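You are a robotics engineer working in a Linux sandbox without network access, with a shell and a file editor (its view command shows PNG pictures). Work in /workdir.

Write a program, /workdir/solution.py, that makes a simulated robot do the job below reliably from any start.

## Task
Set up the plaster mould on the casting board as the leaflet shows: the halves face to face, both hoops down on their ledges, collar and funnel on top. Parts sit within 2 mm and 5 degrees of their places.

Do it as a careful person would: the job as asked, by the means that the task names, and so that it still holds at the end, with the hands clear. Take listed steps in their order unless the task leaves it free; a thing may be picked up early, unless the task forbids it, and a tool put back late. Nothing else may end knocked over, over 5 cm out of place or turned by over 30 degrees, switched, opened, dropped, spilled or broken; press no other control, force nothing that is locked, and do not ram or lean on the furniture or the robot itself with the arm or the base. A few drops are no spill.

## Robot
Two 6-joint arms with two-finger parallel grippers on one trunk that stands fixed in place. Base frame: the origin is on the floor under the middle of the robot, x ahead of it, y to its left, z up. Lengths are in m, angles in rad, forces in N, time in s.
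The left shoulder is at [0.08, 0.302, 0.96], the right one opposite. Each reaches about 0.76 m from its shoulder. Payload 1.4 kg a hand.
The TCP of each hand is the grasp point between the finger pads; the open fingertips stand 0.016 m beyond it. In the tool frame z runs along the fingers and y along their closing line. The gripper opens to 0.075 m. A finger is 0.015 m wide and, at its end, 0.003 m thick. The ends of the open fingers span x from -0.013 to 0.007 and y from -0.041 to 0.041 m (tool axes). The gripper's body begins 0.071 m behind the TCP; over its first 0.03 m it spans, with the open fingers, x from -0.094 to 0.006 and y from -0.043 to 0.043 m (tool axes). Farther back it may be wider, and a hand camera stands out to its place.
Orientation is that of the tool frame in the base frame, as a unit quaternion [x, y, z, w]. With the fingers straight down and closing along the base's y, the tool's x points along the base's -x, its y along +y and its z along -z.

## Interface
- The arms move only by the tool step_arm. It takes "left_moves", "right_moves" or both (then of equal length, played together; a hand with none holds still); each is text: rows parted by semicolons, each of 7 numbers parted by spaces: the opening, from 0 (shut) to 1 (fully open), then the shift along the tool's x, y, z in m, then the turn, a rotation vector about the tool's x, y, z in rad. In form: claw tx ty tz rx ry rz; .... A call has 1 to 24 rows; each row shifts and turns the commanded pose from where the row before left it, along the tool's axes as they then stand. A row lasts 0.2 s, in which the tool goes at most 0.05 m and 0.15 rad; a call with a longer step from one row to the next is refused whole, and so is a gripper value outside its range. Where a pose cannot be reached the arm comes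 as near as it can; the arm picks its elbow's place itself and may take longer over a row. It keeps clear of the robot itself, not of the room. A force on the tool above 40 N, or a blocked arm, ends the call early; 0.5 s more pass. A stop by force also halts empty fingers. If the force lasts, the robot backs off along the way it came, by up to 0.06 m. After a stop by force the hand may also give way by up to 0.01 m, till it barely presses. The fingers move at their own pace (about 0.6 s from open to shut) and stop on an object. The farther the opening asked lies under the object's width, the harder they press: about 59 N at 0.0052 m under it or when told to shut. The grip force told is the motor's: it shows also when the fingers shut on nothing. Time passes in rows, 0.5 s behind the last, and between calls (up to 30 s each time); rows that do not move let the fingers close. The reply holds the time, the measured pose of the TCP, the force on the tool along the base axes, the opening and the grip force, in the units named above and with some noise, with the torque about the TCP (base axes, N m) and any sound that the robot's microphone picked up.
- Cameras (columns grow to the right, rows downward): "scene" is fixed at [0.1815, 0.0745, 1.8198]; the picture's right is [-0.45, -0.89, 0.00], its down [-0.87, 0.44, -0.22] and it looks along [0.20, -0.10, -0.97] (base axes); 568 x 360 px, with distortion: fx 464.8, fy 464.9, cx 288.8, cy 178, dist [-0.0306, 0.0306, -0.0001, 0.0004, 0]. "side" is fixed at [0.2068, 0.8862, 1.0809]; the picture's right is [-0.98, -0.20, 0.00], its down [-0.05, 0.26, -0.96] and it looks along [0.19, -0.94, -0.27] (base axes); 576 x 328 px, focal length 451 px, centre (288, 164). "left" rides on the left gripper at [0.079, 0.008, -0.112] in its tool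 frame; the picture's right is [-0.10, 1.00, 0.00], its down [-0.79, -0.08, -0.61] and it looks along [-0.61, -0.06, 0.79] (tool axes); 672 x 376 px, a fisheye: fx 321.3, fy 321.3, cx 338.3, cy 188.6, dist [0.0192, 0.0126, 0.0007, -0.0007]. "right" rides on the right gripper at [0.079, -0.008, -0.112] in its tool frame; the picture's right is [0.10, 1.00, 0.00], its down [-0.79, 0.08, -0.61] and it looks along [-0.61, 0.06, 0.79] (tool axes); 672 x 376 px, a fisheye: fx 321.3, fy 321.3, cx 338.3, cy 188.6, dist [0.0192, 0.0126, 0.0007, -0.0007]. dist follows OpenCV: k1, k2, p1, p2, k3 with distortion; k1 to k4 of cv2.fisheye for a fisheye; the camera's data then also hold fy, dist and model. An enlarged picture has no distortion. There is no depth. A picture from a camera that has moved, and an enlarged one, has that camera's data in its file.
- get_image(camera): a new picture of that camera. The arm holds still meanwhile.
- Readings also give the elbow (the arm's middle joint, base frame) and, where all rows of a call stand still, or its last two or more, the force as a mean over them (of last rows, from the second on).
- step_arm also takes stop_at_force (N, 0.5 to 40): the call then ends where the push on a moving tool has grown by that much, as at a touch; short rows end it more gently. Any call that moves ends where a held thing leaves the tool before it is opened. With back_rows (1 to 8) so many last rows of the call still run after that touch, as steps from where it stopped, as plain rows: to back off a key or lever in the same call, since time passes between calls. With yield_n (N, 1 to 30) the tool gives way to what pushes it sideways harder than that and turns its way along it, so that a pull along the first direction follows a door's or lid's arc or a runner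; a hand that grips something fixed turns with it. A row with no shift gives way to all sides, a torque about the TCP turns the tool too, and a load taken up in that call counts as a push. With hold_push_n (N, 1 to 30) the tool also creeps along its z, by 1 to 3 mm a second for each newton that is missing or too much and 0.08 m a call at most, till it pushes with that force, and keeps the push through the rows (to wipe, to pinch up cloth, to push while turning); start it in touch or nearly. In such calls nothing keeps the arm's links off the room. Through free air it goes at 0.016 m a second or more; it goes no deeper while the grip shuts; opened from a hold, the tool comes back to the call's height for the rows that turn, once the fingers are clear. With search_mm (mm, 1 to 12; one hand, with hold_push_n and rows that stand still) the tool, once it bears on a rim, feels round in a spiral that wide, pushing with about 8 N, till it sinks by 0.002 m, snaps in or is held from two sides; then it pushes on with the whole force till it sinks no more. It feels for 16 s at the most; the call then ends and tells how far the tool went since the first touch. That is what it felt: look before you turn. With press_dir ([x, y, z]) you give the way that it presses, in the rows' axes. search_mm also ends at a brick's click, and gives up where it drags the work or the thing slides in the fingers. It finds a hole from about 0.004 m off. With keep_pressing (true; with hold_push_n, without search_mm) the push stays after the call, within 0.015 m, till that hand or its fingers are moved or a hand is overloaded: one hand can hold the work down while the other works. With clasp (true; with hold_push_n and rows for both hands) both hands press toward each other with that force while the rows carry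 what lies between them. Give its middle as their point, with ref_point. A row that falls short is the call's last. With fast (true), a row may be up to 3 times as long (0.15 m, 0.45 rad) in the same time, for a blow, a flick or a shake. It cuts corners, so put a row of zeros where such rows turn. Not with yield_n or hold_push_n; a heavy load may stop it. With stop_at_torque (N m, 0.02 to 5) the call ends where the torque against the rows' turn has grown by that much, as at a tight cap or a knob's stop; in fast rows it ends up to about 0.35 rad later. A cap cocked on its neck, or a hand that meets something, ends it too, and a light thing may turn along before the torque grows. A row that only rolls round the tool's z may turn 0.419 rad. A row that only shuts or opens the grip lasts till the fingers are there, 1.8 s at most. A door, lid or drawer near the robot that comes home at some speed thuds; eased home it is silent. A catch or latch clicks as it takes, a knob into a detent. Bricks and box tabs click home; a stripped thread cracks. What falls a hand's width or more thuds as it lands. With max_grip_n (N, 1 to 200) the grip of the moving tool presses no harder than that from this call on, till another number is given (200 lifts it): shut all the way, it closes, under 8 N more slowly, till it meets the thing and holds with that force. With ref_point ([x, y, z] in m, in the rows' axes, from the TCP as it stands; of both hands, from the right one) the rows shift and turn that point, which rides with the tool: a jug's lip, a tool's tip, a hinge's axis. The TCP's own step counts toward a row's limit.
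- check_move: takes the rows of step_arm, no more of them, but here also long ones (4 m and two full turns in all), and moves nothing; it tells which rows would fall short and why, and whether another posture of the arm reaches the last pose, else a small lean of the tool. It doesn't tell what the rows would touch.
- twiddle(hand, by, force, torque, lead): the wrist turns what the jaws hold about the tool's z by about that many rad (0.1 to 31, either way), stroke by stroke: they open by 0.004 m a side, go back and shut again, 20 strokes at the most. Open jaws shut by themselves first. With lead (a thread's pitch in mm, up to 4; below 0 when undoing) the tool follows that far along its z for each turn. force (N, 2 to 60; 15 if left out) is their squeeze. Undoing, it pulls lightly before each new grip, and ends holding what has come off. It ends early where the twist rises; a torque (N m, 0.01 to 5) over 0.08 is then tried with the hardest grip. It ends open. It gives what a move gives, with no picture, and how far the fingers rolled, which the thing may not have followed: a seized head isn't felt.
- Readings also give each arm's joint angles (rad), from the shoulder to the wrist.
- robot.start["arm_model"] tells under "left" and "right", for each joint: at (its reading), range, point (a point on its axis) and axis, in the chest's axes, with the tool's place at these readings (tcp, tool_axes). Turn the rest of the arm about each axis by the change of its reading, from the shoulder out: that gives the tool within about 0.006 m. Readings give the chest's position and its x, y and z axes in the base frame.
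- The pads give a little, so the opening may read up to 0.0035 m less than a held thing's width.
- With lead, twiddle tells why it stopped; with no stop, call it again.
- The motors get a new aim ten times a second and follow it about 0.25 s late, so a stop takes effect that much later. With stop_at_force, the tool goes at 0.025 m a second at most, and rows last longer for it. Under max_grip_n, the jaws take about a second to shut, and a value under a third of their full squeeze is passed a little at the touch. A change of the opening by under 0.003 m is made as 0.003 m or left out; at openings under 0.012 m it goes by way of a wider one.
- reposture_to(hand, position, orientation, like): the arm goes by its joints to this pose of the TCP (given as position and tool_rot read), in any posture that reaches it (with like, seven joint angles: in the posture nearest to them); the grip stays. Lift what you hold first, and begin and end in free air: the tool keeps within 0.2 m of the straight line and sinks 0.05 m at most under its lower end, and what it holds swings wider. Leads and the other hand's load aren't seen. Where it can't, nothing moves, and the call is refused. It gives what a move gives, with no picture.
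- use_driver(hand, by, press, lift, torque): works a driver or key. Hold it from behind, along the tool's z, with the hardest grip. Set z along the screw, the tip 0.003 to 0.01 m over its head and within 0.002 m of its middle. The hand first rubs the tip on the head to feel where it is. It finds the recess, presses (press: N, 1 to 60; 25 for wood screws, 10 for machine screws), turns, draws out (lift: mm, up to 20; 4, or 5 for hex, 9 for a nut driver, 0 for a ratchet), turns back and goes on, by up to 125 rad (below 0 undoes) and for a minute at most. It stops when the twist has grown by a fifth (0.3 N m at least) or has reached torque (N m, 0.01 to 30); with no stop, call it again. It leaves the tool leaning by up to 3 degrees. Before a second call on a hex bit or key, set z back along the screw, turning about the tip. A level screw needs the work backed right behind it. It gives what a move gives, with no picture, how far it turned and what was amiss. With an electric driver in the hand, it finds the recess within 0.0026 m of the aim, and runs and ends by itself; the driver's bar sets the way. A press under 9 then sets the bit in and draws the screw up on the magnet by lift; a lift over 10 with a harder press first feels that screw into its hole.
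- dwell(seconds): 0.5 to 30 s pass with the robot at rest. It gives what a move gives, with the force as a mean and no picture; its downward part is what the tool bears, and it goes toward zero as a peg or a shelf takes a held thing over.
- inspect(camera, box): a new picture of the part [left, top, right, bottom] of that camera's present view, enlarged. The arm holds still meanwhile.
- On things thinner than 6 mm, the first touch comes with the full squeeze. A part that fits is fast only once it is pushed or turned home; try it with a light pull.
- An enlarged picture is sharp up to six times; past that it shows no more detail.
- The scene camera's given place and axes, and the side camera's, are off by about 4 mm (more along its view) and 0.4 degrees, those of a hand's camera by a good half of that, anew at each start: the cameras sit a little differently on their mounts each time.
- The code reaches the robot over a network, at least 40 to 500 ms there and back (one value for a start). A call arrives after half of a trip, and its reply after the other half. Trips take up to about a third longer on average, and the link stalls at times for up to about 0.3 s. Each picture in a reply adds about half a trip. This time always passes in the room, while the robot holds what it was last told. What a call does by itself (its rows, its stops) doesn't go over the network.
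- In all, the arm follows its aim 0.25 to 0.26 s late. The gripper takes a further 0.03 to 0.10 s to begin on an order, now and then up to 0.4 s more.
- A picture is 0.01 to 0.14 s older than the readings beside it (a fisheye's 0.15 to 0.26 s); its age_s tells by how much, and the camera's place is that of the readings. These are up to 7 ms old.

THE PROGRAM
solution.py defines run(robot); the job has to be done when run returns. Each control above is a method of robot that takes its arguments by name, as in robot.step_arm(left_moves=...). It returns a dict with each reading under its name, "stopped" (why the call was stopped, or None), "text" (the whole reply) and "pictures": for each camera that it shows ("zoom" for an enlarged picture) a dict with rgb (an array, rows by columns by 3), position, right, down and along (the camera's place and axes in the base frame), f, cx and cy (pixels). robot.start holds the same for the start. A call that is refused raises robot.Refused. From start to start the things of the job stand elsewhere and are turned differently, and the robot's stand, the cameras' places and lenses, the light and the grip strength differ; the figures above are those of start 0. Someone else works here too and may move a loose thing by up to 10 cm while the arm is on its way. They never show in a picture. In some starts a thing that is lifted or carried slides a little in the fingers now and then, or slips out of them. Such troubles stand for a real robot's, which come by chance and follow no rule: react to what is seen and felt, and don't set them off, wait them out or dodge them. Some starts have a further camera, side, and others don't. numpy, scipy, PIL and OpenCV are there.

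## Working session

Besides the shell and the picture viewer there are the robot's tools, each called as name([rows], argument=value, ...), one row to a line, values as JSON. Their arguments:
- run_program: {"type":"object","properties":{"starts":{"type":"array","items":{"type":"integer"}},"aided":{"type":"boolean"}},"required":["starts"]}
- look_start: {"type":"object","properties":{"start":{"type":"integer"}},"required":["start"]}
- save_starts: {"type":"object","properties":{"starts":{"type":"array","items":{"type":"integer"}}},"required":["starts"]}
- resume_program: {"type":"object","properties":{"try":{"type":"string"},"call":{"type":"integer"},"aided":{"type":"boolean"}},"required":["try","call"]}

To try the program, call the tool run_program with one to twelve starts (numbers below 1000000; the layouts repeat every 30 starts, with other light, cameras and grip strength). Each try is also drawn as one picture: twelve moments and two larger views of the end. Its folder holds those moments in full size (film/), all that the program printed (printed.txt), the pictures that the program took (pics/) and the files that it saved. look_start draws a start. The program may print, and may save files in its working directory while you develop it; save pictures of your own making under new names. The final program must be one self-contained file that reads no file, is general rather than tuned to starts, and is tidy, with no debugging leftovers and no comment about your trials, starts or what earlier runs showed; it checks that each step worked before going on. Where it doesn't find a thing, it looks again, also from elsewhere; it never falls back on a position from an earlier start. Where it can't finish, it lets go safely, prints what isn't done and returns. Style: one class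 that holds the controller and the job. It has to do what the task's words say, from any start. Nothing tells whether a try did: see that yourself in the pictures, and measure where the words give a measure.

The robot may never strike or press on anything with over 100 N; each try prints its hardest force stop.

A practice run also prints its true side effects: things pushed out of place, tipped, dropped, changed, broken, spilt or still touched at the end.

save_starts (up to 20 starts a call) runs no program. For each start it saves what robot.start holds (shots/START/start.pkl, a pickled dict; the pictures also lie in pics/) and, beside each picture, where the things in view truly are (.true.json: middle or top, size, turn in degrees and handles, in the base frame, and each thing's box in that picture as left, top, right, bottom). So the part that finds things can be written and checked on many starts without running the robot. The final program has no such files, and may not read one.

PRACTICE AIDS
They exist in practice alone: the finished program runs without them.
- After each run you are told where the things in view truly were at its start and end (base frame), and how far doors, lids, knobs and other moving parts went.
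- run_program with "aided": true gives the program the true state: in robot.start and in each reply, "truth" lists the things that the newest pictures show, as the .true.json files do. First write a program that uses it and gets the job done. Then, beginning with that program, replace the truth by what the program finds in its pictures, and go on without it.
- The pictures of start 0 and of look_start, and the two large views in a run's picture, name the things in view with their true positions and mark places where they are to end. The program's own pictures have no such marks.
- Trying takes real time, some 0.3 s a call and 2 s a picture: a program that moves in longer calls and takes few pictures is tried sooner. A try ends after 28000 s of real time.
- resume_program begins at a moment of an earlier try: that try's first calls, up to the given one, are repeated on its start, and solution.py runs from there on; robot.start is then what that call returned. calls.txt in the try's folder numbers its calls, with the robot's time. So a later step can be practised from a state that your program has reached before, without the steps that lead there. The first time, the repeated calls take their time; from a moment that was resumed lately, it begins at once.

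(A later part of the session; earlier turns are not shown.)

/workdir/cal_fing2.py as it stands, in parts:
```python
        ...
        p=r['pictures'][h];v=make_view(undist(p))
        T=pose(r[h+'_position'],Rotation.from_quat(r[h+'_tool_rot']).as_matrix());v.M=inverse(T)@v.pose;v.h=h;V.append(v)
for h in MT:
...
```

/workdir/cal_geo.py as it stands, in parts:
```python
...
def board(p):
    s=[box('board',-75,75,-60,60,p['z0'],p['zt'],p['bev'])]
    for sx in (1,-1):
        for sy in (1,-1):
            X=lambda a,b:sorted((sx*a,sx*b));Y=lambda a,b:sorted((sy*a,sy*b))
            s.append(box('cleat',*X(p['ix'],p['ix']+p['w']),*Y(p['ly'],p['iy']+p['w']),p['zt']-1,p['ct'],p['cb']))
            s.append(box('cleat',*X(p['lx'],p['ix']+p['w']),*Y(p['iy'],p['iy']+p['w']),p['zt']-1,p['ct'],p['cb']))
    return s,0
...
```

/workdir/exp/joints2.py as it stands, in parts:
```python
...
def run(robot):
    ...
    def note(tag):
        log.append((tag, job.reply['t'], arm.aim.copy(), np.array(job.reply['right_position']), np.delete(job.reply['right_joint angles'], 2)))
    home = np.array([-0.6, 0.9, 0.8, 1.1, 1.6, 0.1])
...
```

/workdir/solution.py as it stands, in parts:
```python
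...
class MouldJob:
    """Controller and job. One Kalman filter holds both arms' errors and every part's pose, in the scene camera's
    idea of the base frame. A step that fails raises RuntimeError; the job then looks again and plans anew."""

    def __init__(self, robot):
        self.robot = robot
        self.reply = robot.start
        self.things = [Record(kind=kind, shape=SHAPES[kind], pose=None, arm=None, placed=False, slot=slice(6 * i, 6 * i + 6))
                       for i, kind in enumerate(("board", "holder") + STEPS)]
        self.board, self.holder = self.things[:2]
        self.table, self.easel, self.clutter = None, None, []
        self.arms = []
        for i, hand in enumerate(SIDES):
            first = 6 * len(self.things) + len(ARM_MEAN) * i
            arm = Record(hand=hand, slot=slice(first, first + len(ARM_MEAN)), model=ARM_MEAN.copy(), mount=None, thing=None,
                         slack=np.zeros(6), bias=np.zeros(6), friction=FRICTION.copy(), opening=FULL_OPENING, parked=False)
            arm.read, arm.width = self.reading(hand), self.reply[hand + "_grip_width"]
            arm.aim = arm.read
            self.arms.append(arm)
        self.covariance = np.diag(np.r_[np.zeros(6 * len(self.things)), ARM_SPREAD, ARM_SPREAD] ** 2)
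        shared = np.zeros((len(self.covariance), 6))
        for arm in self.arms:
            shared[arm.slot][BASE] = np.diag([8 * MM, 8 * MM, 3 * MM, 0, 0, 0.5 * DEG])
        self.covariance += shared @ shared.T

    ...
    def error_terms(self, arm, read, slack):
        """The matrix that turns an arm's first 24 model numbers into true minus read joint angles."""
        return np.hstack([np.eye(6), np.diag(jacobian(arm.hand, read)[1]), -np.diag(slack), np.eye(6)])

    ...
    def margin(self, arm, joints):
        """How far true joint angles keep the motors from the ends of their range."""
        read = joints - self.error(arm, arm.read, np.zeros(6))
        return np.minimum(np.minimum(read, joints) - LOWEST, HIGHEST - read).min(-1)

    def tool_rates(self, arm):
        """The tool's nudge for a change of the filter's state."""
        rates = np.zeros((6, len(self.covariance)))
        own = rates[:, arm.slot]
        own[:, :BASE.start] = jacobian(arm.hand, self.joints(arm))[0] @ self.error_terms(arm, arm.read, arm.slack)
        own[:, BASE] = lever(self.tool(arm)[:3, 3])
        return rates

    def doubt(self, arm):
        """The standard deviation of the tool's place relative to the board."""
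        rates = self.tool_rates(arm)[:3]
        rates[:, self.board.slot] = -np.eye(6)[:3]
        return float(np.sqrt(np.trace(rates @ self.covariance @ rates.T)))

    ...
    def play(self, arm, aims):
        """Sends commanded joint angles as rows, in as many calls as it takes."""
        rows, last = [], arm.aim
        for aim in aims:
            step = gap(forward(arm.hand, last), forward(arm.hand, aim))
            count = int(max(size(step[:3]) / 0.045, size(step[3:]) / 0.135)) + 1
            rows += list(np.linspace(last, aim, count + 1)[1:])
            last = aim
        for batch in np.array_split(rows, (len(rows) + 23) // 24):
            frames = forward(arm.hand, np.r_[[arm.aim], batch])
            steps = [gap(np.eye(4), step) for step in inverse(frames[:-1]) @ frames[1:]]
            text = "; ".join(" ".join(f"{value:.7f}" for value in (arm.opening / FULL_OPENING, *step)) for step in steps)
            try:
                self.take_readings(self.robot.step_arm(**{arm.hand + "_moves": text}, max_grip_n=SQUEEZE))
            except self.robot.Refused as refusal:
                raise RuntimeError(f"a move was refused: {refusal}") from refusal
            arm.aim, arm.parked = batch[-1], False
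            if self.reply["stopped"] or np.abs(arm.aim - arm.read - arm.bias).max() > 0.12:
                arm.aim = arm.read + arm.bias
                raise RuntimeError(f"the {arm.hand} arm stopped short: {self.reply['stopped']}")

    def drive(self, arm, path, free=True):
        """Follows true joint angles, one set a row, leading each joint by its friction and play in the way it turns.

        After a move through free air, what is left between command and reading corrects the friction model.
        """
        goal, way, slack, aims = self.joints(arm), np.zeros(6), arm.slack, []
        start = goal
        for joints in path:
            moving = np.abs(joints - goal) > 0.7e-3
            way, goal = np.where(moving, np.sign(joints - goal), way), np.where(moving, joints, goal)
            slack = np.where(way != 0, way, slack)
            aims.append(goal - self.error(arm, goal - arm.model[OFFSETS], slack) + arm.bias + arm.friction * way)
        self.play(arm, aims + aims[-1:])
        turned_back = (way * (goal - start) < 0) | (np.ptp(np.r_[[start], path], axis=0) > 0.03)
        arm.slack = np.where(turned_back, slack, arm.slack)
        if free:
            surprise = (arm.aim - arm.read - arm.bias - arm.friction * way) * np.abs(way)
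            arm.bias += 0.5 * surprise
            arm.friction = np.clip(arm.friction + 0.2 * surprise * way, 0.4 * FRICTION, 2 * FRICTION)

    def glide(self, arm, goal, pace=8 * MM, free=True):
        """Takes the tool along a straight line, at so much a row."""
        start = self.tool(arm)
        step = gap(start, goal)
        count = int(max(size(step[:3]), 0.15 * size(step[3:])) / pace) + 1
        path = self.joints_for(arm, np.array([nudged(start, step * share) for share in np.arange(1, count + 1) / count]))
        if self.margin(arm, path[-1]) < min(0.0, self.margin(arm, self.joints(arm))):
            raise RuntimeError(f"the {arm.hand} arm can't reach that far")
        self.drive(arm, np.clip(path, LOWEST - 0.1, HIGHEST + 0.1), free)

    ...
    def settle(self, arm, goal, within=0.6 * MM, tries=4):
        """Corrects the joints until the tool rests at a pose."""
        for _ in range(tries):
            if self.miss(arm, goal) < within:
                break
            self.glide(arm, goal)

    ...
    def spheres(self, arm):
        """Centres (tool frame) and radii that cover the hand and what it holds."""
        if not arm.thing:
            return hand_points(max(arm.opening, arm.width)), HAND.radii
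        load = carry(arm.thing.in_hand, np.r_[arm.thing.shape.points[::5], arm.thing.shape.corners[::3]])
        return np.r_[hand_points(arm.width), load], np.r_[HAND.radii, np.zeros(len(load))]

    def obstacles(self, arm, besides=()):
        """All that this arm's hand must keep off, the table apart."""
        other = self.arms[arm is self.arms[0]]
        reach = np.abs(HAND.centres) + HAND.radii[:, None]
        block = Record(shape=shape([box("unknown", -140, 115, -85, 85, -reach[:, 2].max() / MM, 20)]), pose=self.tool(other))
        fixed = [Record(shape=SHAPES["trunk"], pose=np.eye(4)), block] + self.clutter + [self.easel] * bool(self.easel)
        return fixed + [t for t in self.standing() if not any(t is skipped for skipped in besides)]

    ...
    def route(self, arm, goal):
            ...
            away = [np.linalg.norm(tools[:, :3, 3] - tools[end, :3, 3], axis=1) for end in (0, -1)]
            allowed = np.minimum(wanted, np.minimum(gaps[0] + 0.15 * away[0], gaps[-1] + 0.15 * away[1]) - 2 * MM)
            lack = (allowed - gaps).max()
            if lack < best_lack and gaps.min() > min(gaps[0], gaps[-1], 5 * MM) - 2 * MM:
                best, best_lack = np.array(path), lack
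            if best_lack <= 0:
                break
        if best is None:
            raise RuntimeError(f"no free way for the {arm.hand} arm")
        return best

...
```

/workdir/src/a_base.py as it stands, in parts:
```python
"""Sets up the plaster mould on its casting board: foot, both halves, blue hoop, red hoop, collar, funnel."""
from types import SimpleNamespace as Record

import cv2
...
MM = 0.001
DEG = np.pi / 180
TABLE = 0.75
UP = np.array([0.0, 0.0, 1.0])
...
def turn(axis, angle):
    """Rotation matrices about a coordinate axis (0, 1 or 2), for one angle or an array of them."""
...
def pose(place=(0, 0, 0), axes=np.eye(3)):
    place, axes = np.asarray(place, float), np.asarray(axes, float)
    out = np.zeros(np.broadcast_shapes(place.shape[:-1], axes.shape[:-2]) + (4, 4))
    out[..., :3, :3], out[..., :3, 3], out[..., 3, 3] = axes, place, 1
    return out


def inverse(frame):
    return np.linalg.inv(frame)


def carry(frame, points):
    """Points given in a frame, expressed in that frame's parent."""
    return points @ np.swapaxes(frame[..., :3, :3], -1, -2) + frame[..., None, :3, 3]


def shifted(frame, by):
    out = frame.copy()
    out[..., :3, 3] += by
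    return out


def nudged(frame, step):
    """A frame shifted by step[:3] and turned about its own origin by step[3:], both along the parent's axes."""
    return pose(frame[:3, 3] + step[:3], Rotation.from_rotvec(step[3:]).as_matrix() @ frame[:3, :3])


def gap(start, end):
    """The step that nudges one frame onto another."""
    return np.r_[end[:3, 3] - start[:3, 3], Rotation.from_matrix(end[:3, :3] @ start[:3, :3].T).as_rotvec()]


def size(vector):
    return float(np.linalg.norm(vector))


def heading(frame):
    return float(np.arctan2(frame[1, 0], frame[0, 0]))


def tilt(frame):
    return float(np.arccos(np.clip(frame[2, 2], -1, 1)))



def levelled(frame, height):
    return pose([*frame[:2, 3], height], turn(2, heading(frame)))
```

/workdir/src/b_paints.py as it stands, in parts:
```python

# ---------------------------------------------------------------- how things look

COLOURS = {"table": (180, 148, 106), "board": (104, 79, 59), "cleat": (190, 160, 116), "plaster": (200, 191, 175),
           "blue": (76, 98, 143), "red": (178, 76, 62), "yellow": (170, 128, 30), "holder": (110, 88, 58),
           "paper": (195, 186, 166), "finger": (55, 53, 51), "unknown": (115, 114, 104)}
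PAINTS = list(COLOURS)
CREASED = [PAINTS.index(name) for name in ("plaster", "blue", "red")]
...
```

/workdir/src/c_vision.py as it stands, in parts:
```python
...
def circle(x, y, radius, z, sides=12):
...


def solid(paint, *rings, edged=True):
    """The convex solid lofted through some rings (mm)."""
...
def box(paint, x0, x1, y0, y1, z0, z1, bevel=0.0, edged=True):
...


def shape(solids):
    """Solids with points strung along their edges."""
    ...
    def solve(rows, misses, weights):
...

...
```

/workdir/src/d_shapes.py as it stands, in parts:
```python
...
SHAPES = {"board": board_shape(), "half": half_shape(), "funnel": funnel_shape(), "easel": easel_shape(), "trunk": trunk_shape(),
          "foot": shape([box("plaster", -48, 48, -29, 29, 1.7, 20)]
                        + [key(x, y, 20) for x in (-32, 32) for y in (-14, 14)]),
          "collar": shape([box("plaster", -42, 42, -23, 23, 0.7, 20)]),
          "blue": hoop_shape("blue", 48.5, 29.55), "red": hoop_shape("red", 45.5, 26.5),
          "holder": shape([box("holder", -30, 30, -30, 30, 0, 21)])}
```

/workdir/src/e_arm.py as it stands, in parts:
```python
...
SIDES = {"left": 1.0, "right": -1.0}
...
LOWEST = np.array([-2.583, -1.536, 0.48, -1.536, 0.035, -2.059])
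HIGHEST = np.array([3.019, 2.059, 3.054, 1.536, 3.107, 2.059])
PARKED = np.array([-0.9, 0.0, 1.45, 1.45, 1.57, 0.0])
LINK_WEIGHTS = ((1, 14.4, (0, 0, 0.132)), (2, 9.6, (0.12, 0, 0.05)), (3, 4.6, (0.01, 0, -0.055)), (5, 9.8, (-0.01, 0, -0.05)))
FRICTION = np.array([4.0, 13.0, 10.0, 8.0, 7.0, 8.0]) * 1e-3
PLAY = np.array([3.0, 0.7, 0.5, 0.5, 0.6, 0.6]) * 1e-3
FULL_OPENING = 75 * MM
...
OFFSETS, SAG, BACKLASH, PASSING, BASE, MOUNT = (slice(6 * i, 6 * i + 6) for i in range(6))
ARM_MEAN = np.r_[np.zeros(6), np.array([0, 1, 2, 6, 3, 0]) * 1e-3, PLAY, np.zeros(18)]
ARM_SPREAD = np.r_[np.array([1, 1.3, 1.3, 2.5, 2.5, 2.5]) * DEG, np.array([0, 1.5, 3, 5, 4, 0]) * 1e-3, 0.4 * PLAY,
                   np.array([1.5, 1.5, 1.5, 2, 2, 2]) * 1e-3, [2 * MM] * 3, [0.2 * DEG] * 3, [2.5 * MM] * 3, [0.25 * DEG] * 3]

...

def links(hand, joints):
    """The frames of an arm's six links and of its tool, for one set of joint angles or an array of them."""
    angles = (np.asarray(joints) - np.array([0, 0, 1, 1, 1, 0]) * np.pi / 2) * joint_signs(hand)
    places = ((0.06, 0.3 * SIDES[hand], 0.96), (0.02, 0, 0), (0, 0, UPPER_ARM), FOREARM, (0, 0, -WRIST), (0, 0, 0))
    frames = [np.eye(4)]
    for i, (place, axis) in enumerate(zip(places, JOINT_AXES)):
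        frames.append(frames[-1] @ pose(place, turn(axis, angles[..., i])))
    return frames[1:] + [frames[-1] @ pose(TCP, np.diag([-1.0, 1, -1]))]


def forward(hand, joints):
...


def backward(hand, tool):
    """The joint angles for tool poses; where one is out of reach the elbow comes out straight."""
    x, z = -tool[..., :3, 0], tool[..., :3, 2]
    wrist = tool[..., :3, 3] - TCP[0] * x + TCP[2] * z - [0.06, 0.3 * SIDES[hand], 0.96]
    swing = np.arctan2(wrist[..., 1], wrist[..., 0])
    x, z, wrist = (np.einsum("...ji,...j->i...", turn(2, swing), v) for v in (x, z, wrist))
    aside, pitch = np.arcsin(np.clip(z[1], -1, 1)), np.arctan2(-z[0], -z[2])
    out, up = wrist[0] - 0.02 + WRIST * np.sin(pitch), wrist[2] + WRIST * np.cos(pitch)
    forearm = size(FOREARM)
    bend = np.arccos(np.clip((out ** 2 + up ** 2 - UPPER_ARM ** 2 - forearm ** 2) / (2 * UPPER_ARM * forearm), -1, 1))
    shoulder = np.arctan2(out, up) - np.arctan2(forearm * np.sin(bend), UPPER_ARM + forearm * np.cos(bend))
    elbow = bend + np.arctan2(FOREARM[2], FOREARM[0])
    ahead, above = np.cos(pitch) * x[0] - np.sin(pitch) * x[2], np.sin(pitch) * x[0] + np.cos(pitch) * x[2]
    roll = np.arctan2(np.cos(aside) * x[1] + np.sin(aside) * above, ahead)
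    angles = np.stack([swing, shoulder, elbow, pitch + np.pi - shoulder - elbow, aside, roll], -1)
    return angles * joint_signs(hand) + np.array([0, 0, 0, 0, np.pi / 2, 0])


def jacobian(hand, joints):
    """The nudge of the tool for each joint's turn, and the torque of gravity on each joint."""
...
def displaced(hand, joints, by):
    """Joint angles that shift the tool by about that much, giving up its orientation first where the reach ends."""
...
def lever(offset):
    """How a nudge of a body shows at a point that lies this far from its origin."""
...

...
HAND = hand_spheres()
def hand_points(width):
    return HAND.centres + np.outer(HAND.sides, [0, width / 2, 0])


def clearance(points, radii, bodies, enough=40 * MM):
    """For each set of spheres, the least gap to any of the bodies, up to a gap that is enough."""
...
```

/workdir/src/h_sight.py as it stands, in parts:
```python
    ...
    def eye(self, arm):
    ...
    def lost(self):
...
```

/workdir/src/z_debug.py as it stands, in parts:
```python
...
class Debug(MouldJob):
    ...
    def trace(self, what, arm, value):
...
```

View /tmp/a.png

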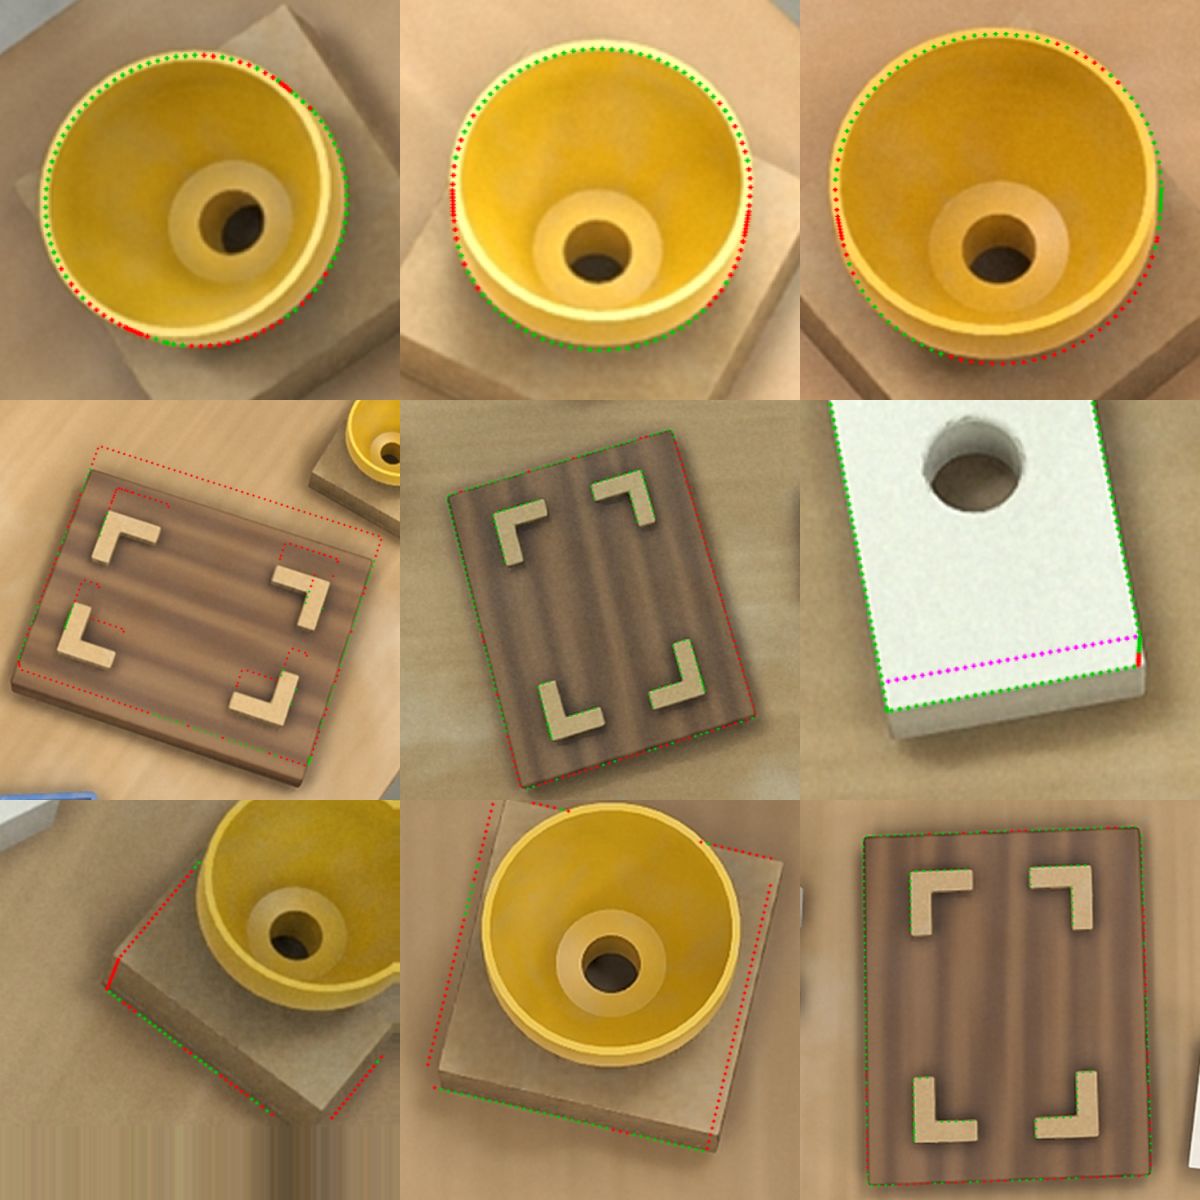

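```bash
cd /workdir && cp -r src /tmp/src_v1 && python3 - <<'E'
import re
def sub(path, old, new):
    s=open(path).read(); assert s.count(old)==1,(path,old,s.count(old)); open(path,'w').write(s.replace(old,new))
sub('src/a_base.py','from types import SimpleNamespace as Record\n','from itertools import product\nfrom types import SimpleNamespace as Record\n')
sub('src/a_base.py','''-1, 1)))



def levelled''','''-1, 1)))


def levelled''')
sub('src/a_base.py','''turn(2, heading(frame)))
''','''turn(2, heading(frame)))

''')
sub('src/b_paints.py',''' "holder": (110, 88, 58),''','')
sub('src/d_shapes.py','''shape([box("holder", -30, 30, -30, 30, 0, 21)])}''','''shape([solid("table", circle(0, 0, 42, 0), circle(0, 0, 42, 21), edged=False)])}''')
sub('src/e_arm.py','''FRICTION = np.array([4.0, 13.0, 10.0, 8.0, 7.0, 8.0]) * 1e-3
''','''FRICTION, FRICTION_PER_TORQUE = np.array([3.3, 4.0, 1.5, 7.0, 5.0, 5.3]) * 1e-3, np.array([0, 1.1, 1.5, 0, 0, 0]) * 1e-3
SCATTER = np.array([1.0, 3.5, 5.0, 3.5, 2.5, 2.0]) * 1e-3
DROOP = np.array([0, 8, 8, 0, 0, 0]) * 1e-3
READING_SPREAD = np.array([0.12 * MM] * 3 + [0.6e-3] * 3)
''')
sub('src/e_arm.py','''[2 * MM] * 3, [0.2 * DEG] * 3, [2.5 * MM] * 3''','''[2.5 * MM] * 3, [0.4 * DEG] * 3, [2.5 * MM] * 3''')
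sub('src/e_arm.py','''def links(hand, joints):''','''def shoulder(hand):
    return np.array([0.06, 0.3 * SIDES[hand], 0.96])


def links(hand, joints):''')
sub('src/e_arm.py','''places = ((0.06, 0.3 * SIDES[hand], 0.96), (0.02''','''places = (shoulder(hand), (0.02''')
sub('src/e_arm.py','''TCP[2] * z - [0.06, 0.3 * SIDES[hand], 0.96]''','''TCP[2] * z - shoulder(hand)''')
sub('src/e_arm.py','''    shoulder = np.arctan2(out, up)''','''    lift = np.arctan2(out, up)''')
sub('src/e_arm.py','''[swing, shoulder, elbow, pitch + np.pi - shoulder - elbow, aside, roll]''','''[swing, lift, elbow, pitch + np.pi - lift - elbow, aside, roll]''')
sub('src/e_arm.py','''    return HAND.centres + np.outer(HAND.sides, [0, width / 2, 0])''','''    return HAND.centres + np.multiply.outer(width, np.outer(HAND.sides, [0, 0.5, 0]))''')
E
cat > src/f_kit.py <<'E'


# ---------------------------------------------------------------- how the parts are held and where they go

PAD_DEPTH = 8 * MM
ALONG = (-37, -29, -20, -10, 0, 10, 20, 29, 37)


def pinches(width, offsets, heights, yaws=(0, np.pi), rolls=(0,), frame=np.eye(4), cost=0.0):
    """Grips across the y of a frame within a part, at all leans about the closing line (lengths in mm).

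    taking and holding are the tool's poses in the part's frame before and after the pads have squared it up.
    """
    choices = np.meshgrid(offsets, heights, np.arange(-30, 61, 6) * DEG, yaws, rolls)
    offset, height, lean, yaw, roll = (choice.ravel() for choice in choices)
    axes = turn(2, yaw) @ turn(1, -lean) @ np.diag([-1.0, 1, -1])
    pads = np.c_[offset, np.zeros(len(offset)), height] * MM
    taking, holding = (frame @ pose(pads - PAD_DEPTH * a[:, :, 2], a) for a in (turn(0, roll) @ axes, axes))
    return Record(taking=taking, holding=holding, width=np.full(len(pads), width * MM),
                  opening=np.full(len(pads), min(FULL_OPENING, (width + 22) * MM)),
                  cost=cost + ((offset - np.median(offsets)) / 25) ** 2 + (height - min(heights)) / 12 + (roll / (4 * DEG)) ** 2)


def joined(*families):
    return Record(**{name: np.concatenate([vars(family)[name] for family in families]) for name in vars(families[0])})


def some(grips, index):
    return Record(**{name: values[index] for name, values in vars(grips).items()})


def crosswise(x):
    return pose([x * MM, 0, 0], turn(2, np.pi / 2))


def block_grips(width, offsets):
    return joined(pinches(width, offsets, (11, 14, 17)), pinches(width, offsets[::2], (16,), rolls=np.array([-8, -4, 4, 8]) * DEG, cost=8))


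def hoop_grips(length, width):
    ends = [pinches(2.85, (-12, 0, 12), (11,), frame=crosswise(side * (length - 2.85) / 2), cost=4) for side in (1, -1)]
    return joined(pinches(width, ALONG, (11, 13)), *ends)


def kind_of_part(paint, period, weight=0.0, entry=0, rise=0, seat=(0, 0, 0), grips=None, rest=0):
    """period: the turn after which it looks the same; weight in N; seat: its place on what bears it; entry: the height
    over its seat at which it engages; rise: the height from which it is lowered; rest: its height over the table (mm)."""
    return Record(paint=paint, period=period, weight=weight, entry=entry * MM, rise=rise * MM, seat=np.array(seat) * MM,
                  grips=grips, rest=rest * MM)


KIT = {"board": kind_of_part("board", np.pi),
       "holder": kind_of_part("table", np.pi),
       "foot": kind_of_part("plaster", np.pi, 1.8, 6, 32, (0, 0, 20.7), block_grips(58, ALONG)),
       "half": kind_of_part("plaster", 2 * np.pi, 2.4, 6, 40, (24, 0, 20),
                            joined(pinches(45.8, (-13, -8, -3, 2, 7), (63, 66, 69)),
                                   pinches(41.9, (-16, 16), (63, 66, 69), frame=crosswise(-3.05), cost=5))),
       "blue": kind_of_part("blue", np.pi, 0.2, 34, 78, (0, 0, 17.8), hoop_grips(97, 59)),
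       "red": kind_of_part("red", np.pi, 0.2, 28, 44, (0, 0, 52), hoop_grips(91, 53)),
       "collar": kind_of_part("plaster", np.pi, 1.2, 6, 30, (0, 0, 80), block_grips(46, ALONG[1:-1])),
       "funnel": kind_of_part("yellow", 15 * DEG, 0.2, 14, 30, (0, 0, 6), pinches(51.8, (0,), (42,), np.arange(24) * 15 * DEG), rest=7)}
STEPS = ("foot", "half", "half", "blue", "red", "collar", "funnel")
SEARCH_ORDER = (("board",), ("yellow",), ("blue",), ("red",), ("plaster", "unknown"))
WORK_MIDDLE = np.array([0.43, 0.07])
HAND_VIEW = (150, 0, 526, 376)
LOOKOUTS = [np.array([swing, 0.1, 1.75, 1.25, 1.57, 0.0]) for swing in (0.0, 0.55, 1.1)]
RELAY_COST = 10.0
SQUEEZE = 35.0
HOVER = 55 * MM
PICTURE_NOISE = np.array([0.15 * MM] * 3 + [0.12 * DEG] * 3)
MISS_WEIGHTS = np.array([1, 1, 0.4, 0.04, 0.04, 0.045])
JOINT_SETS = np.array(list(product((0, 1), repeat=6)))
TABLE_LEVEL = Record(shape=shape([box("table", 100, 1500, -1500, 1500, -100, 0, edged=False)]), pose=pose(TABLE * UP))
ROUTE_CHOICES = sorted(product((0, 0.07, 0.1, 0.13, 0.16, 0.2, 0.24, 0.3), (0, 0.1, 0.22)), key=sum)


def on_table(across, angle):
    return np.array([across, across, 0, 0, 0, angle])


def in_air(across, angle):
    return np.repeat([across, angle], 3)


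def in_pads(along, angle):
    return np.array([along, 0, along, 0, angle, 0])


def between_pads(in_hand, holding):
    """A part's pose in the hand once the pads have centred it and turned its sides flat against them."""
    pads = carry(holding, PAD_DEPTH * UP[None])[0]
    squared = nudged(in_hand @ pose(pads), np.r_[np.zeros(3), np.cross(in_hand[:3, :3] @ holding[:3, 1], [0, 1, 0])])
    return shifted(squared, [0, -squared[1, 3], 0]) @ pose(-pads)
E
cat > src/g_motion.py <<'E'


class MouldJob:
    """Controller and job. One Kalman filter holds both arms' errors and every part's pose, in the scene camera's
    idea of the base frame. A step that fails raises RuntimeError; the job then draws back, looks and plans anew."""

    def __init__(self, robot):
        self.robot = robot
        self.reply = robot.start
        self.things = [Record(kind=kind, shape=SHAPES[kind], slot=slice(6 * i, 6 * i + 6), pose=None, arm=None,
                              mounted=False, placed=False, alarms=0) for i, kind in enumerate(("board", "holder") + STEPS)]
        self.board, self.holder = self.things[:2]
        self.table, self.easel, self.clutter, self.surveyed = None, None, [], False
        self.arms = []
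        for i, hand in enumerate(SIDES):
            first, read = 6 * len(self.things) + len(ARM_MEAN) * i, self.reading(hand)
            self.arms.append(Record(hand=hand, slot=slice(first, first + len(ARM_MEAN)), model=ARM_MEAN.copy(), mount=None,
                                    read=read, aim=read, slack=np.zeros(6), drag=np.ones(6), parked=False,
                                    width=self.reply[hand + "_grip_width"], opening=FULL_OPENING, thing=None, grip=None))
        self.covariance = np.diag(np.r_[np.zeros(6 * len(self.things)), ARM_SPREAD, ARM_SPREAD] ** 2)
        shared = np.zeros((len(self.covariance), 6))
        for arm in self.arms:
            shared[arm.slot][BASE] = lever(shoulder(arm.hand) - [*WORK_MIDDLE, TABLE]) * [7 * MM, 7 * MM, 3 * MM, 0, 0, 0.5 * DEG]
        self.covariance += shared @ shared.T

    # ------------------------------------------------------------ where the arms are

    def reading(self, hand):
        """The joint angles as read, sharpened by the reading of the tool's pose."""
        joints = np.delete(self.reply[hand + "_joint angles"], 2)
        tool = pose(self.reply[hand + "_position"], Rotation.from_quat(self.reply[hand + "_tool_rot"]).as_matrix())
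        rates, miss = jacobian(hand, joints)[0] / READING_SPREAD[:, None], gap(forward(hand, joints), tool) / READING_SPREAD
        return joints + np.linalg.solve(rates.T @ rates + np.eye(6) / 0.6e-3 ** 2, rates.T @ miss)

    def error_terms(self, arm, read, slack):
        """The matrix that turns an arm's first 24 model numbers into true minus read joint angles."""
        return np.hstack([np.eye(6), np.diag(jacobian(arm.hand, read)[1]), -np.diag(slack), np.eye(6)])

    def error(self, arm, read, slack):
        return self.error_terms(arm, read, slack) @ arm.model[:BASE.start]

    def joints(self, arm):
        return arm.read + self.error(arm, arm.read, arm.slack)

    def base(self, arm):
        return nudged(pose(shoulder(arm.hand)), arm.model[BASE]) @ pose(-shoulder(arm.hand))

    def tool(self, arm, joints=None):
        return self.base(arm) @ forward(arm.hand, self.joints(arm) if joints is None else joints)

    def joints_for(self, arm, tool):
        return backward(arm.hand, inverse(self.base(arm)) @ tool)

    def margin(self, arm, joints):
        """How far true joint angles keep the motors from the ends of their range."""
        read = joints - self.error(arm, arm.read, np.zeros(6))
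        return np.minimum(np.minimum(read, joints) - LOWEST, HIGHEST - read).min(-1)

    def tool_rates(self, arm):
        """The tool's nudge for a change of the filter's state."""
        rates = np.zeros((6, len(self.covariance)))
        own = rates[:, arm.slot]
        own[:, :BASE.start] = jacobian(arm.hand, self.joints(arm))[0] @ self.error_terms(arm, arm.read, arm.slack)
        own[:, BASE] = lever(self.tool(arm)[:3, 3] - shoulder(arm.hand))
        return rates

    def doubt(self, arm):
        """The standard deviation of the tool's place relative to the board."""
        rates = self.tool_rates(arm)[:3]
        rates[:, self.board.slot] = -np.eye(6)[:3]
        return float(np.sqrt(np.trace(rates @ self.covariance @ rates.T)))

    # ------------------------------------------------------------ moving

    def take_readings(self, reply):
        self.reply = reply
        for arm in self.arms:
            if arm.hand + "_position" not in reply:
                continue
            read = self.reading(arm.hand)
            moved, arm.read, arm.width = read - arm.read, read, reply[arm.hand + "_grip_width"]
            arm.slack = np.clip(arm.slack + moved / np.maximum(PLAY, 1.5e-3), -1, 1)
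            kept, passing = np.exp(-size(moved) / 0.8), np.arange(arm.slot.start, arm.slot.stop)[PASSING]
            arm.model[PASSING] *= kept
            self.covariance[passing] *= kept
            self.covariance[:, passing] *= kept
            self.covariance[passing, passing] += (1 - kept ** 2) * ARM_SPREAD[PASSING] ** 2
            if arm.thing:
                arm.thing.pose = self.tool(arm) @ arm.thing.in_hand

    def holds(self, arm):
        """Whether the opening fits the grip."""
        return max(arm.grip.width - 4.5 * MM, 0.3 * arm.grip.width) < arm.width < arm.grip.width + 2.5 * MM

    def play(self, arm, aims):
        """Sends commanded joint angles as rows, in as many calls as it takes."""
        rows, last = [], arm.aim
        for aim in aims:
            step = gap(forward(arm.hand, last), forward(arm.hand, aim))
            count = int(max(size(step[:3]) / 0.045, size(step[3:]) / 0.135)) + 1
            rows += list(np.linspace(last, aim, count + 1)[1:])
            last = aim
        for batch in np.array_split(rows, (len(rows) + 23) // 24):
            frames = forward(arm.hand, np.r_[[arm.aim], batch])
            steps = [gap(np.eye(4), step) for step in inverse(frames[:-1]) @ frames[1:]]
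            text = "; ".join(" ".join(f"{value:.7f}" for value in (arm.opening / FULL_OPENING, *step)) for step in steps)
            try:
                self.take_readings(self.robot.step_arm(**{arm.hand + "_moves": text}, max_grip_n=SQUEEZE))
            except self.robot.Refused as refusal:
                raise RuntimeError(f"a move was refused: {refusal}") from refusal
            arm.aim, arm.parked = batch[-1], False
            if self.reply["stopped"] or np.abs(arm.aim - arm.read).max() > 0.15:
                arm.aim = arm.read
                raise RuntimeError(f"the {arm.hand} arm stopped short: {self.reply['stopped']}")
            if arm.thing and not self.holds(arm):
                raise RuntimeError(f"the {arm.thing.kind} slipped")

    def drive(self, arm, path, free=True):
        """Follows true joint angles, one set a row, leading each joint by its friction and play in the way it turns.

        After a move through free air, what the joints still lack corrects the idea of the commanded pose.
        """
        goal, way, slack, aims = self.joints(arm), np.zeros(6), arm.slack, []
        start, weight = goal, KIT[arm.thing.kind].weight if arm.thing else 0.0
        for joints in path:
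            moving = np.abs(joints - goal) > 0.5e-3
            way, goal = np.where(moving, np.sign(joints - goal), way), np.where(moving, joints, goal)
            slack = np.where(way != 0, way, slack)
            rates, torques = jacobian(arm.hand, goal)
            friction = FRICTION + FRICTION_PER_TORQUE * np.abs(torques)
            read = goal - self.error(arm, goal - arm.model[OFFSETS], slack)
            aims.append(read + friction * arm.drag * way + DROOP * weight * rates[2])
        self.play(arm, aims + aims[-1:])
        turned_back = (way * (goal - start) < 0) | (np.ptp(np.r_[[start], path], axis=0) > 0.03)
        arm.slack = np.where(turned_back, slack, arm.slack)
        if free:
            lack = (read - arm.read) * np.abs(way)
            arm.aim = arm.aim - 0.4 * lack
            arm.drag = np.clip(arm.drag + 0.1 * np.clip(lack * way / friction, -1, 1), 0.5, 1.8)

    def glide(self, arm, goal, pace=8 * MM, free=True):
        """Takes the tool along a straight line, at so much a row."""
        start = self.tool(arm)
        step = gap(start, goal)
        count = int(max(size(step[:3]), 0.15 * size(step[3:])) / pace) + 1
        path = self.joints_for(arm, np.array([nudged(start, step * share) for share in np.arange(1, count + 1) / count]))
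        if self.margin(arm, path[-1]) < min(0.0, self.margin(arm, self.joints(arm))):
            raise RuntimeError(f"the {arm.hand} arm can't reach that far")
        self.drive(arm, path, free)

    def rise(self, arm, by, pace=8 * MM):
        """Takes the tool straight up, letting it lean where the reach ends."""
        path, count = [self.joints(arm)], int(by / pace) + 1
        for _ in range(count):
            path.append(displaced(arm.hand, path[-1], by / count * UP))
        self.drive(arm, path[1:])

    def offset(self, arm, goal):
        """The nudge that would take the held part, or else the tool, to where it belongs with the tool at a goal."""
        point = arm.thing.in_hand if arm.thing else np.eye(4)
        return gap(self.tool(arm) @ point, goal @ point)

    def miss(self, arm, goal):
        return size(self.offset(arm, goal) * MISS_WEIGHTS)

    def inch(self, arm, goal, free=True):
        """A short move toward a pose with only those joints that gain more than they scatter; False if there are none."""
        joints, point = self.joints(arm), arm.thing.pose[:3, 3] if arm.thing else self.tool(arm)[:3, 3]
        rates = MISS_WEIGHTS[:, None] * lever(point - self.tool(arm)[:3, 3]) @ jacobian(arm.hand, joints)[0]
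        wanted, used = self.offset(arm, goal) * MISS_WEIGHTS, rates * JOINT_SETS[:, None]
        moves = (inverse(np.swapaxes(used, 1, 2) @ used + 2e-5 * np.eye(6)) @ (wanted @ used)[..., None])[..., 0]
        left = ((moves @ rates.T - wanted) ** 2).sum(1) + 0.5 * ((used * SCATTER) ** 2).sum((1, 2))
        move = moves[left.argmin()]
        if not move.any() or self.margin(arm, joints + move) < min(0.0, self.margin(arm, joints)):
            return False
        self.drive(arm, np.linspace(joints, joints + move, int(size(self.offset(arm, goal)[:3]) / (3 * MM)) + 2)[1:], free)
        return True

    def settle(self, arm, goal, within, tries=3, free=True):
        """Corrects the joints until the tool rests at a pose."""
        for _ in range(tries):
            if self.miss(arm, goal) < within:
                break
            if self.miss(arm, goal) > 5 * MM:
                self.glide(arm, goal, free=free)
            elif not self.inch(arm, goal, free):
                break

    def work_jaws(self, arm, opening):
        arm.opening = opening
        self.play(arm, [arm.aim] * (6 if opening == 0 else 3))

    def spheres(self, arm):
        """Centres (tool frame) and radii that cover the hand and what it holds."""
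        if not arm.thing:
            return hand_points(max(arm.opening, arm.width)), HAND.radii
        load = carry(arm.thing.in_hand, np.r_[arm.thing.shape.points[::5], arm.thing.shape.corners[::3]])
        return np.r_[hand_points(arm.width), load], np.r_[HAND.radii, np.zeros(len(load))]

    def obstacles(self, arm, besides=()):
        """All that this arm's hand must keep off, the table apart."""
        other = self.arms[arm is self.arms[0]]
        block = Record(shape=SHAPES["hand"], pose=self.tool(other))
        fixed = [Record(shape=SHAPES["trunk"], pose=np.eye(4)), block] + self.clutter + [self.easel] * bool(self.easel)
        return fixed + [t for t in self.standing() if not any(t is skipped for skipped in besides)]

    def standing(self):
        return [thing for thing in self.things if thing.pose is not None and not thing.arm]

    def route(self, arm, goal, floor=0.0):
        """The lowest way through the air, not under a floor, to some joint angles that keeps clear of everything."""
        start, (centres, radii) = self.joints(arm), self.spheres(arm)
        bodies, wanted = self.obstacles(arm) + [TABLE_LEVEL], min(14 * MM + 1.5 * self.doubt(arm), 35 * MM)
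        best, best_lack = None, np.inf
        for level, back in ROUTE_CHOICES:
            def raised(joints, inward=0.0):
                place = forward(arm.hand, joints)[:3, 3]
                toward = (shoulder(arm.hand) - place) * [1, 1, 0]
                by = max(TABLE + max(level, floor) - place[2], 0) * UP + toward * min(inward / size(toward), 1 - 0.22 / size(toward))
                return displaced(arm.hand, joints, by) if by[2] or inward else joints
            ends = raised(start), raised(goal)
            corners = [start, ends[0], raised((ends[0] + ends[1]) / 2, back), ends[1], goal]
            path = [start]
            for a, b in zip(corners, corners[1:]):
                step = gap(forward(arm.hand, a), forward(arm.hand, b))
                count = np.ceil(max(size(step[:3]) / 0.012, np.abs(b - a).max() / 0.04, size(step[3:]) / 0.055))
                path += list(np.linspace(a, b, int(count) + 1)[1:])
            tools = self.tool(arm, np.array(path))
            gaps = clearance(carry(tools, centres), radii, bodies)
            away = [np.linalg.norm(tools[:, :3, 3] - tools[end, :3, 3], axis=1) for end in (0, -1)]
            allowed = np.minimum(wanted, np.minimum(gaps[0] + 0.15 * away[0], gaps[-1] + 0.15 * away[1]) - 2 * MM)
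            lack = (allowed - gaps).max()
            if lack < best_lack and gaps.min() > min(gaps[0], gaps[-1], 5 * MM) - 2 * MM:
                best, best_lack = np.array(path), lack
            if best_lack <= 0:
                break
        if best is None:
            raise RuntimeError(f"no free way for the {arm.hand} arm")
        return best

    def travel(self, arm, goal):
        """Goes to some joint angles; high over the table while it isn't known where everything stands."""
        floor = 0.0 if self.surveyed and not self.lost() else 0.2
        self.drive(arm, self.route(arm, goal, floor)[::-2][::-1])

    def park(self, arm):
        if not arm.parked:
            self.travel(arm, PARKED)
            arm.parked = True
E
python3 - <<'E'
def sub(path, old, new):
    s=open(path).read(); assert s.count(old)==1,(path,old,s.count(old)); open(path,'w').write(s.replace(old,new))
sub('/workdir/src/d_shapes.py','''          "holder":''','''          "hand": shape([box("unknown", -140, 115, -85, 85, -290, 20, edged=False)]),
          "holder":''')
E
```

```text
(no output)
```

```bash
cd /workdir && ls && wc -l src/*.py && cat src/a_base.py src/b_paints.py
```

```text
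armdata.pkl
build.py
cal_arm.py
cal_arm2.py
cal_arm3.py
cal_ba.py
cal_fing.py
cal_fing2.py
cal_geo.py
dev.py
exp
explib.py
kin.py
layouts.pkl
mont.py
pics
runs
shots
solution.py
src
start0
t_fix.py
t_plan.py
t_show.py
t_survey.py
   75 src/a_base.py
   13 src/b_paints.py
  116 src/c2_search.py
  289 src/c_vision.py
   59 src/d_shapes.py
  155 src/e_arm.py
   93 src/f_kit.py
  249 src/g_motion.py
  196 src/h_sight.py
  118 src/i_plan.py
  130 src/j_job.py
   96 src/z_debug.py
 1589 total
"""Sets up the plaster mould on its casting board: foot, both halves, blue hoop, red hoop, collar, funnel."""
from itertools import product
from types import SimpleNamespace as Record

import cv2
import numpy as np
from scipy.spatial.transform import Rotation

MM = 0.001
DEG = np.pi / 180
TABLE = 0.75
UP = np.array([0.0, 0.0, 1.0])


# ---------------------------------------------------------------- poses

def turn(axis, angle):
    """Rotation matrices about a coordinate axis (0, 1 or 2), for one angle or an array of them."""
    angle = np.asarray(angle, float)
    i, j = (axis + 1) % 3, (axis + 2) % 3
    out = np.zeros(angle.shape + (3, 3))
    out[..., axis, axis] = 1
    out[..., i, i] = out[..., j, j] = np.cos(angle)
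    out[..., j, i] = np.sin(angle)
    out[..., i, j] = -np.sin(angle)
    return out


def pose(place=(0, 0, 0), axes=np.eye(3)):
    place, axes = np.asarray(place, float), np.asarray(axes, float)
    out = np.zeros(np.broadcast_shapes(place.shape[:-1], axes.shape[:-2]) + (4, 4))
    out[..., :3, :3], out[..., :3, 3], out[..., 3, 3] = axes, place, 1
    return out


def inverse(frame):
    return np.linalg.inv(frame)


def carry(frame, points):
    """Points given in a frame, expressed in that frame's parent."""
    return points @ np.swapaxes(frame[..., :3, :3], -1, -2) + frame[..., None, :3, 3]


def shifted(frame, by):
    out = frame.copy()
    out[..., :3, 3] += by
    return out


def nudged(frame, step):
    """A frame shifted by step[:3] and turned about its own origin by step[3:], both along the parent's axes."""
    return pose(frame[:3, 3] + step[:3], Rotation.from_rotvec(step[3:]).as_matrix() @ frame[:3, :3])


def gap(start, end):
    """The step that nudges one frame onto another."""
    return np.r_[end[:3, 3] - start[:3, 3], Rotation.from_matrix(end[:3, :3] @ start[:3, :3].T).as_rotvec()]


def size(vector):
    return float(np.linalg.norm(vector))


def heading(frame):
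    return float(np.arctan2(frame[1, 0], frame[0, 0]))


def tilt(frame):
    return float(np.arccos(np.clip(frame[2, 2], -1, 1)))


def levelled(frame, height):
    return pose([*frame[:2, 3], height], turn(2, heading(frame)))


# ---------------------------------------------------------------- how things look

COLOURS = {"table": (180, 148, 106), "board": (104, 79, 59), "cleat": (190, 160, 116), "plaster": (200, 191, 175),
           "blue": (76, 98, 143), "red": (178, 76, 62), "yellow": (170, 128, 30),
           "paper": (195, 186, 166), "finger": (55, 53, 51), "unknown": (115, 114, 104)}
PAINTS = list(COLOURS)
CREASED = [PAINTS.index(name) for name in ("plaster", "blue", "red")]
CREASE_STEP = 0.2
TONE_SPREAD = np.array([0.3, 0.12, 0.07])
LABEL_SPREAD = np.array([0.25, 0.09, 0.06])
EDGE_SPACING = 1.5 * MM
EASEL_WIDTH, EASEL_DEPTH, EASEL_HEIGHT, CLUTTER_HEIGHT = 422, 145, 265, 100
```

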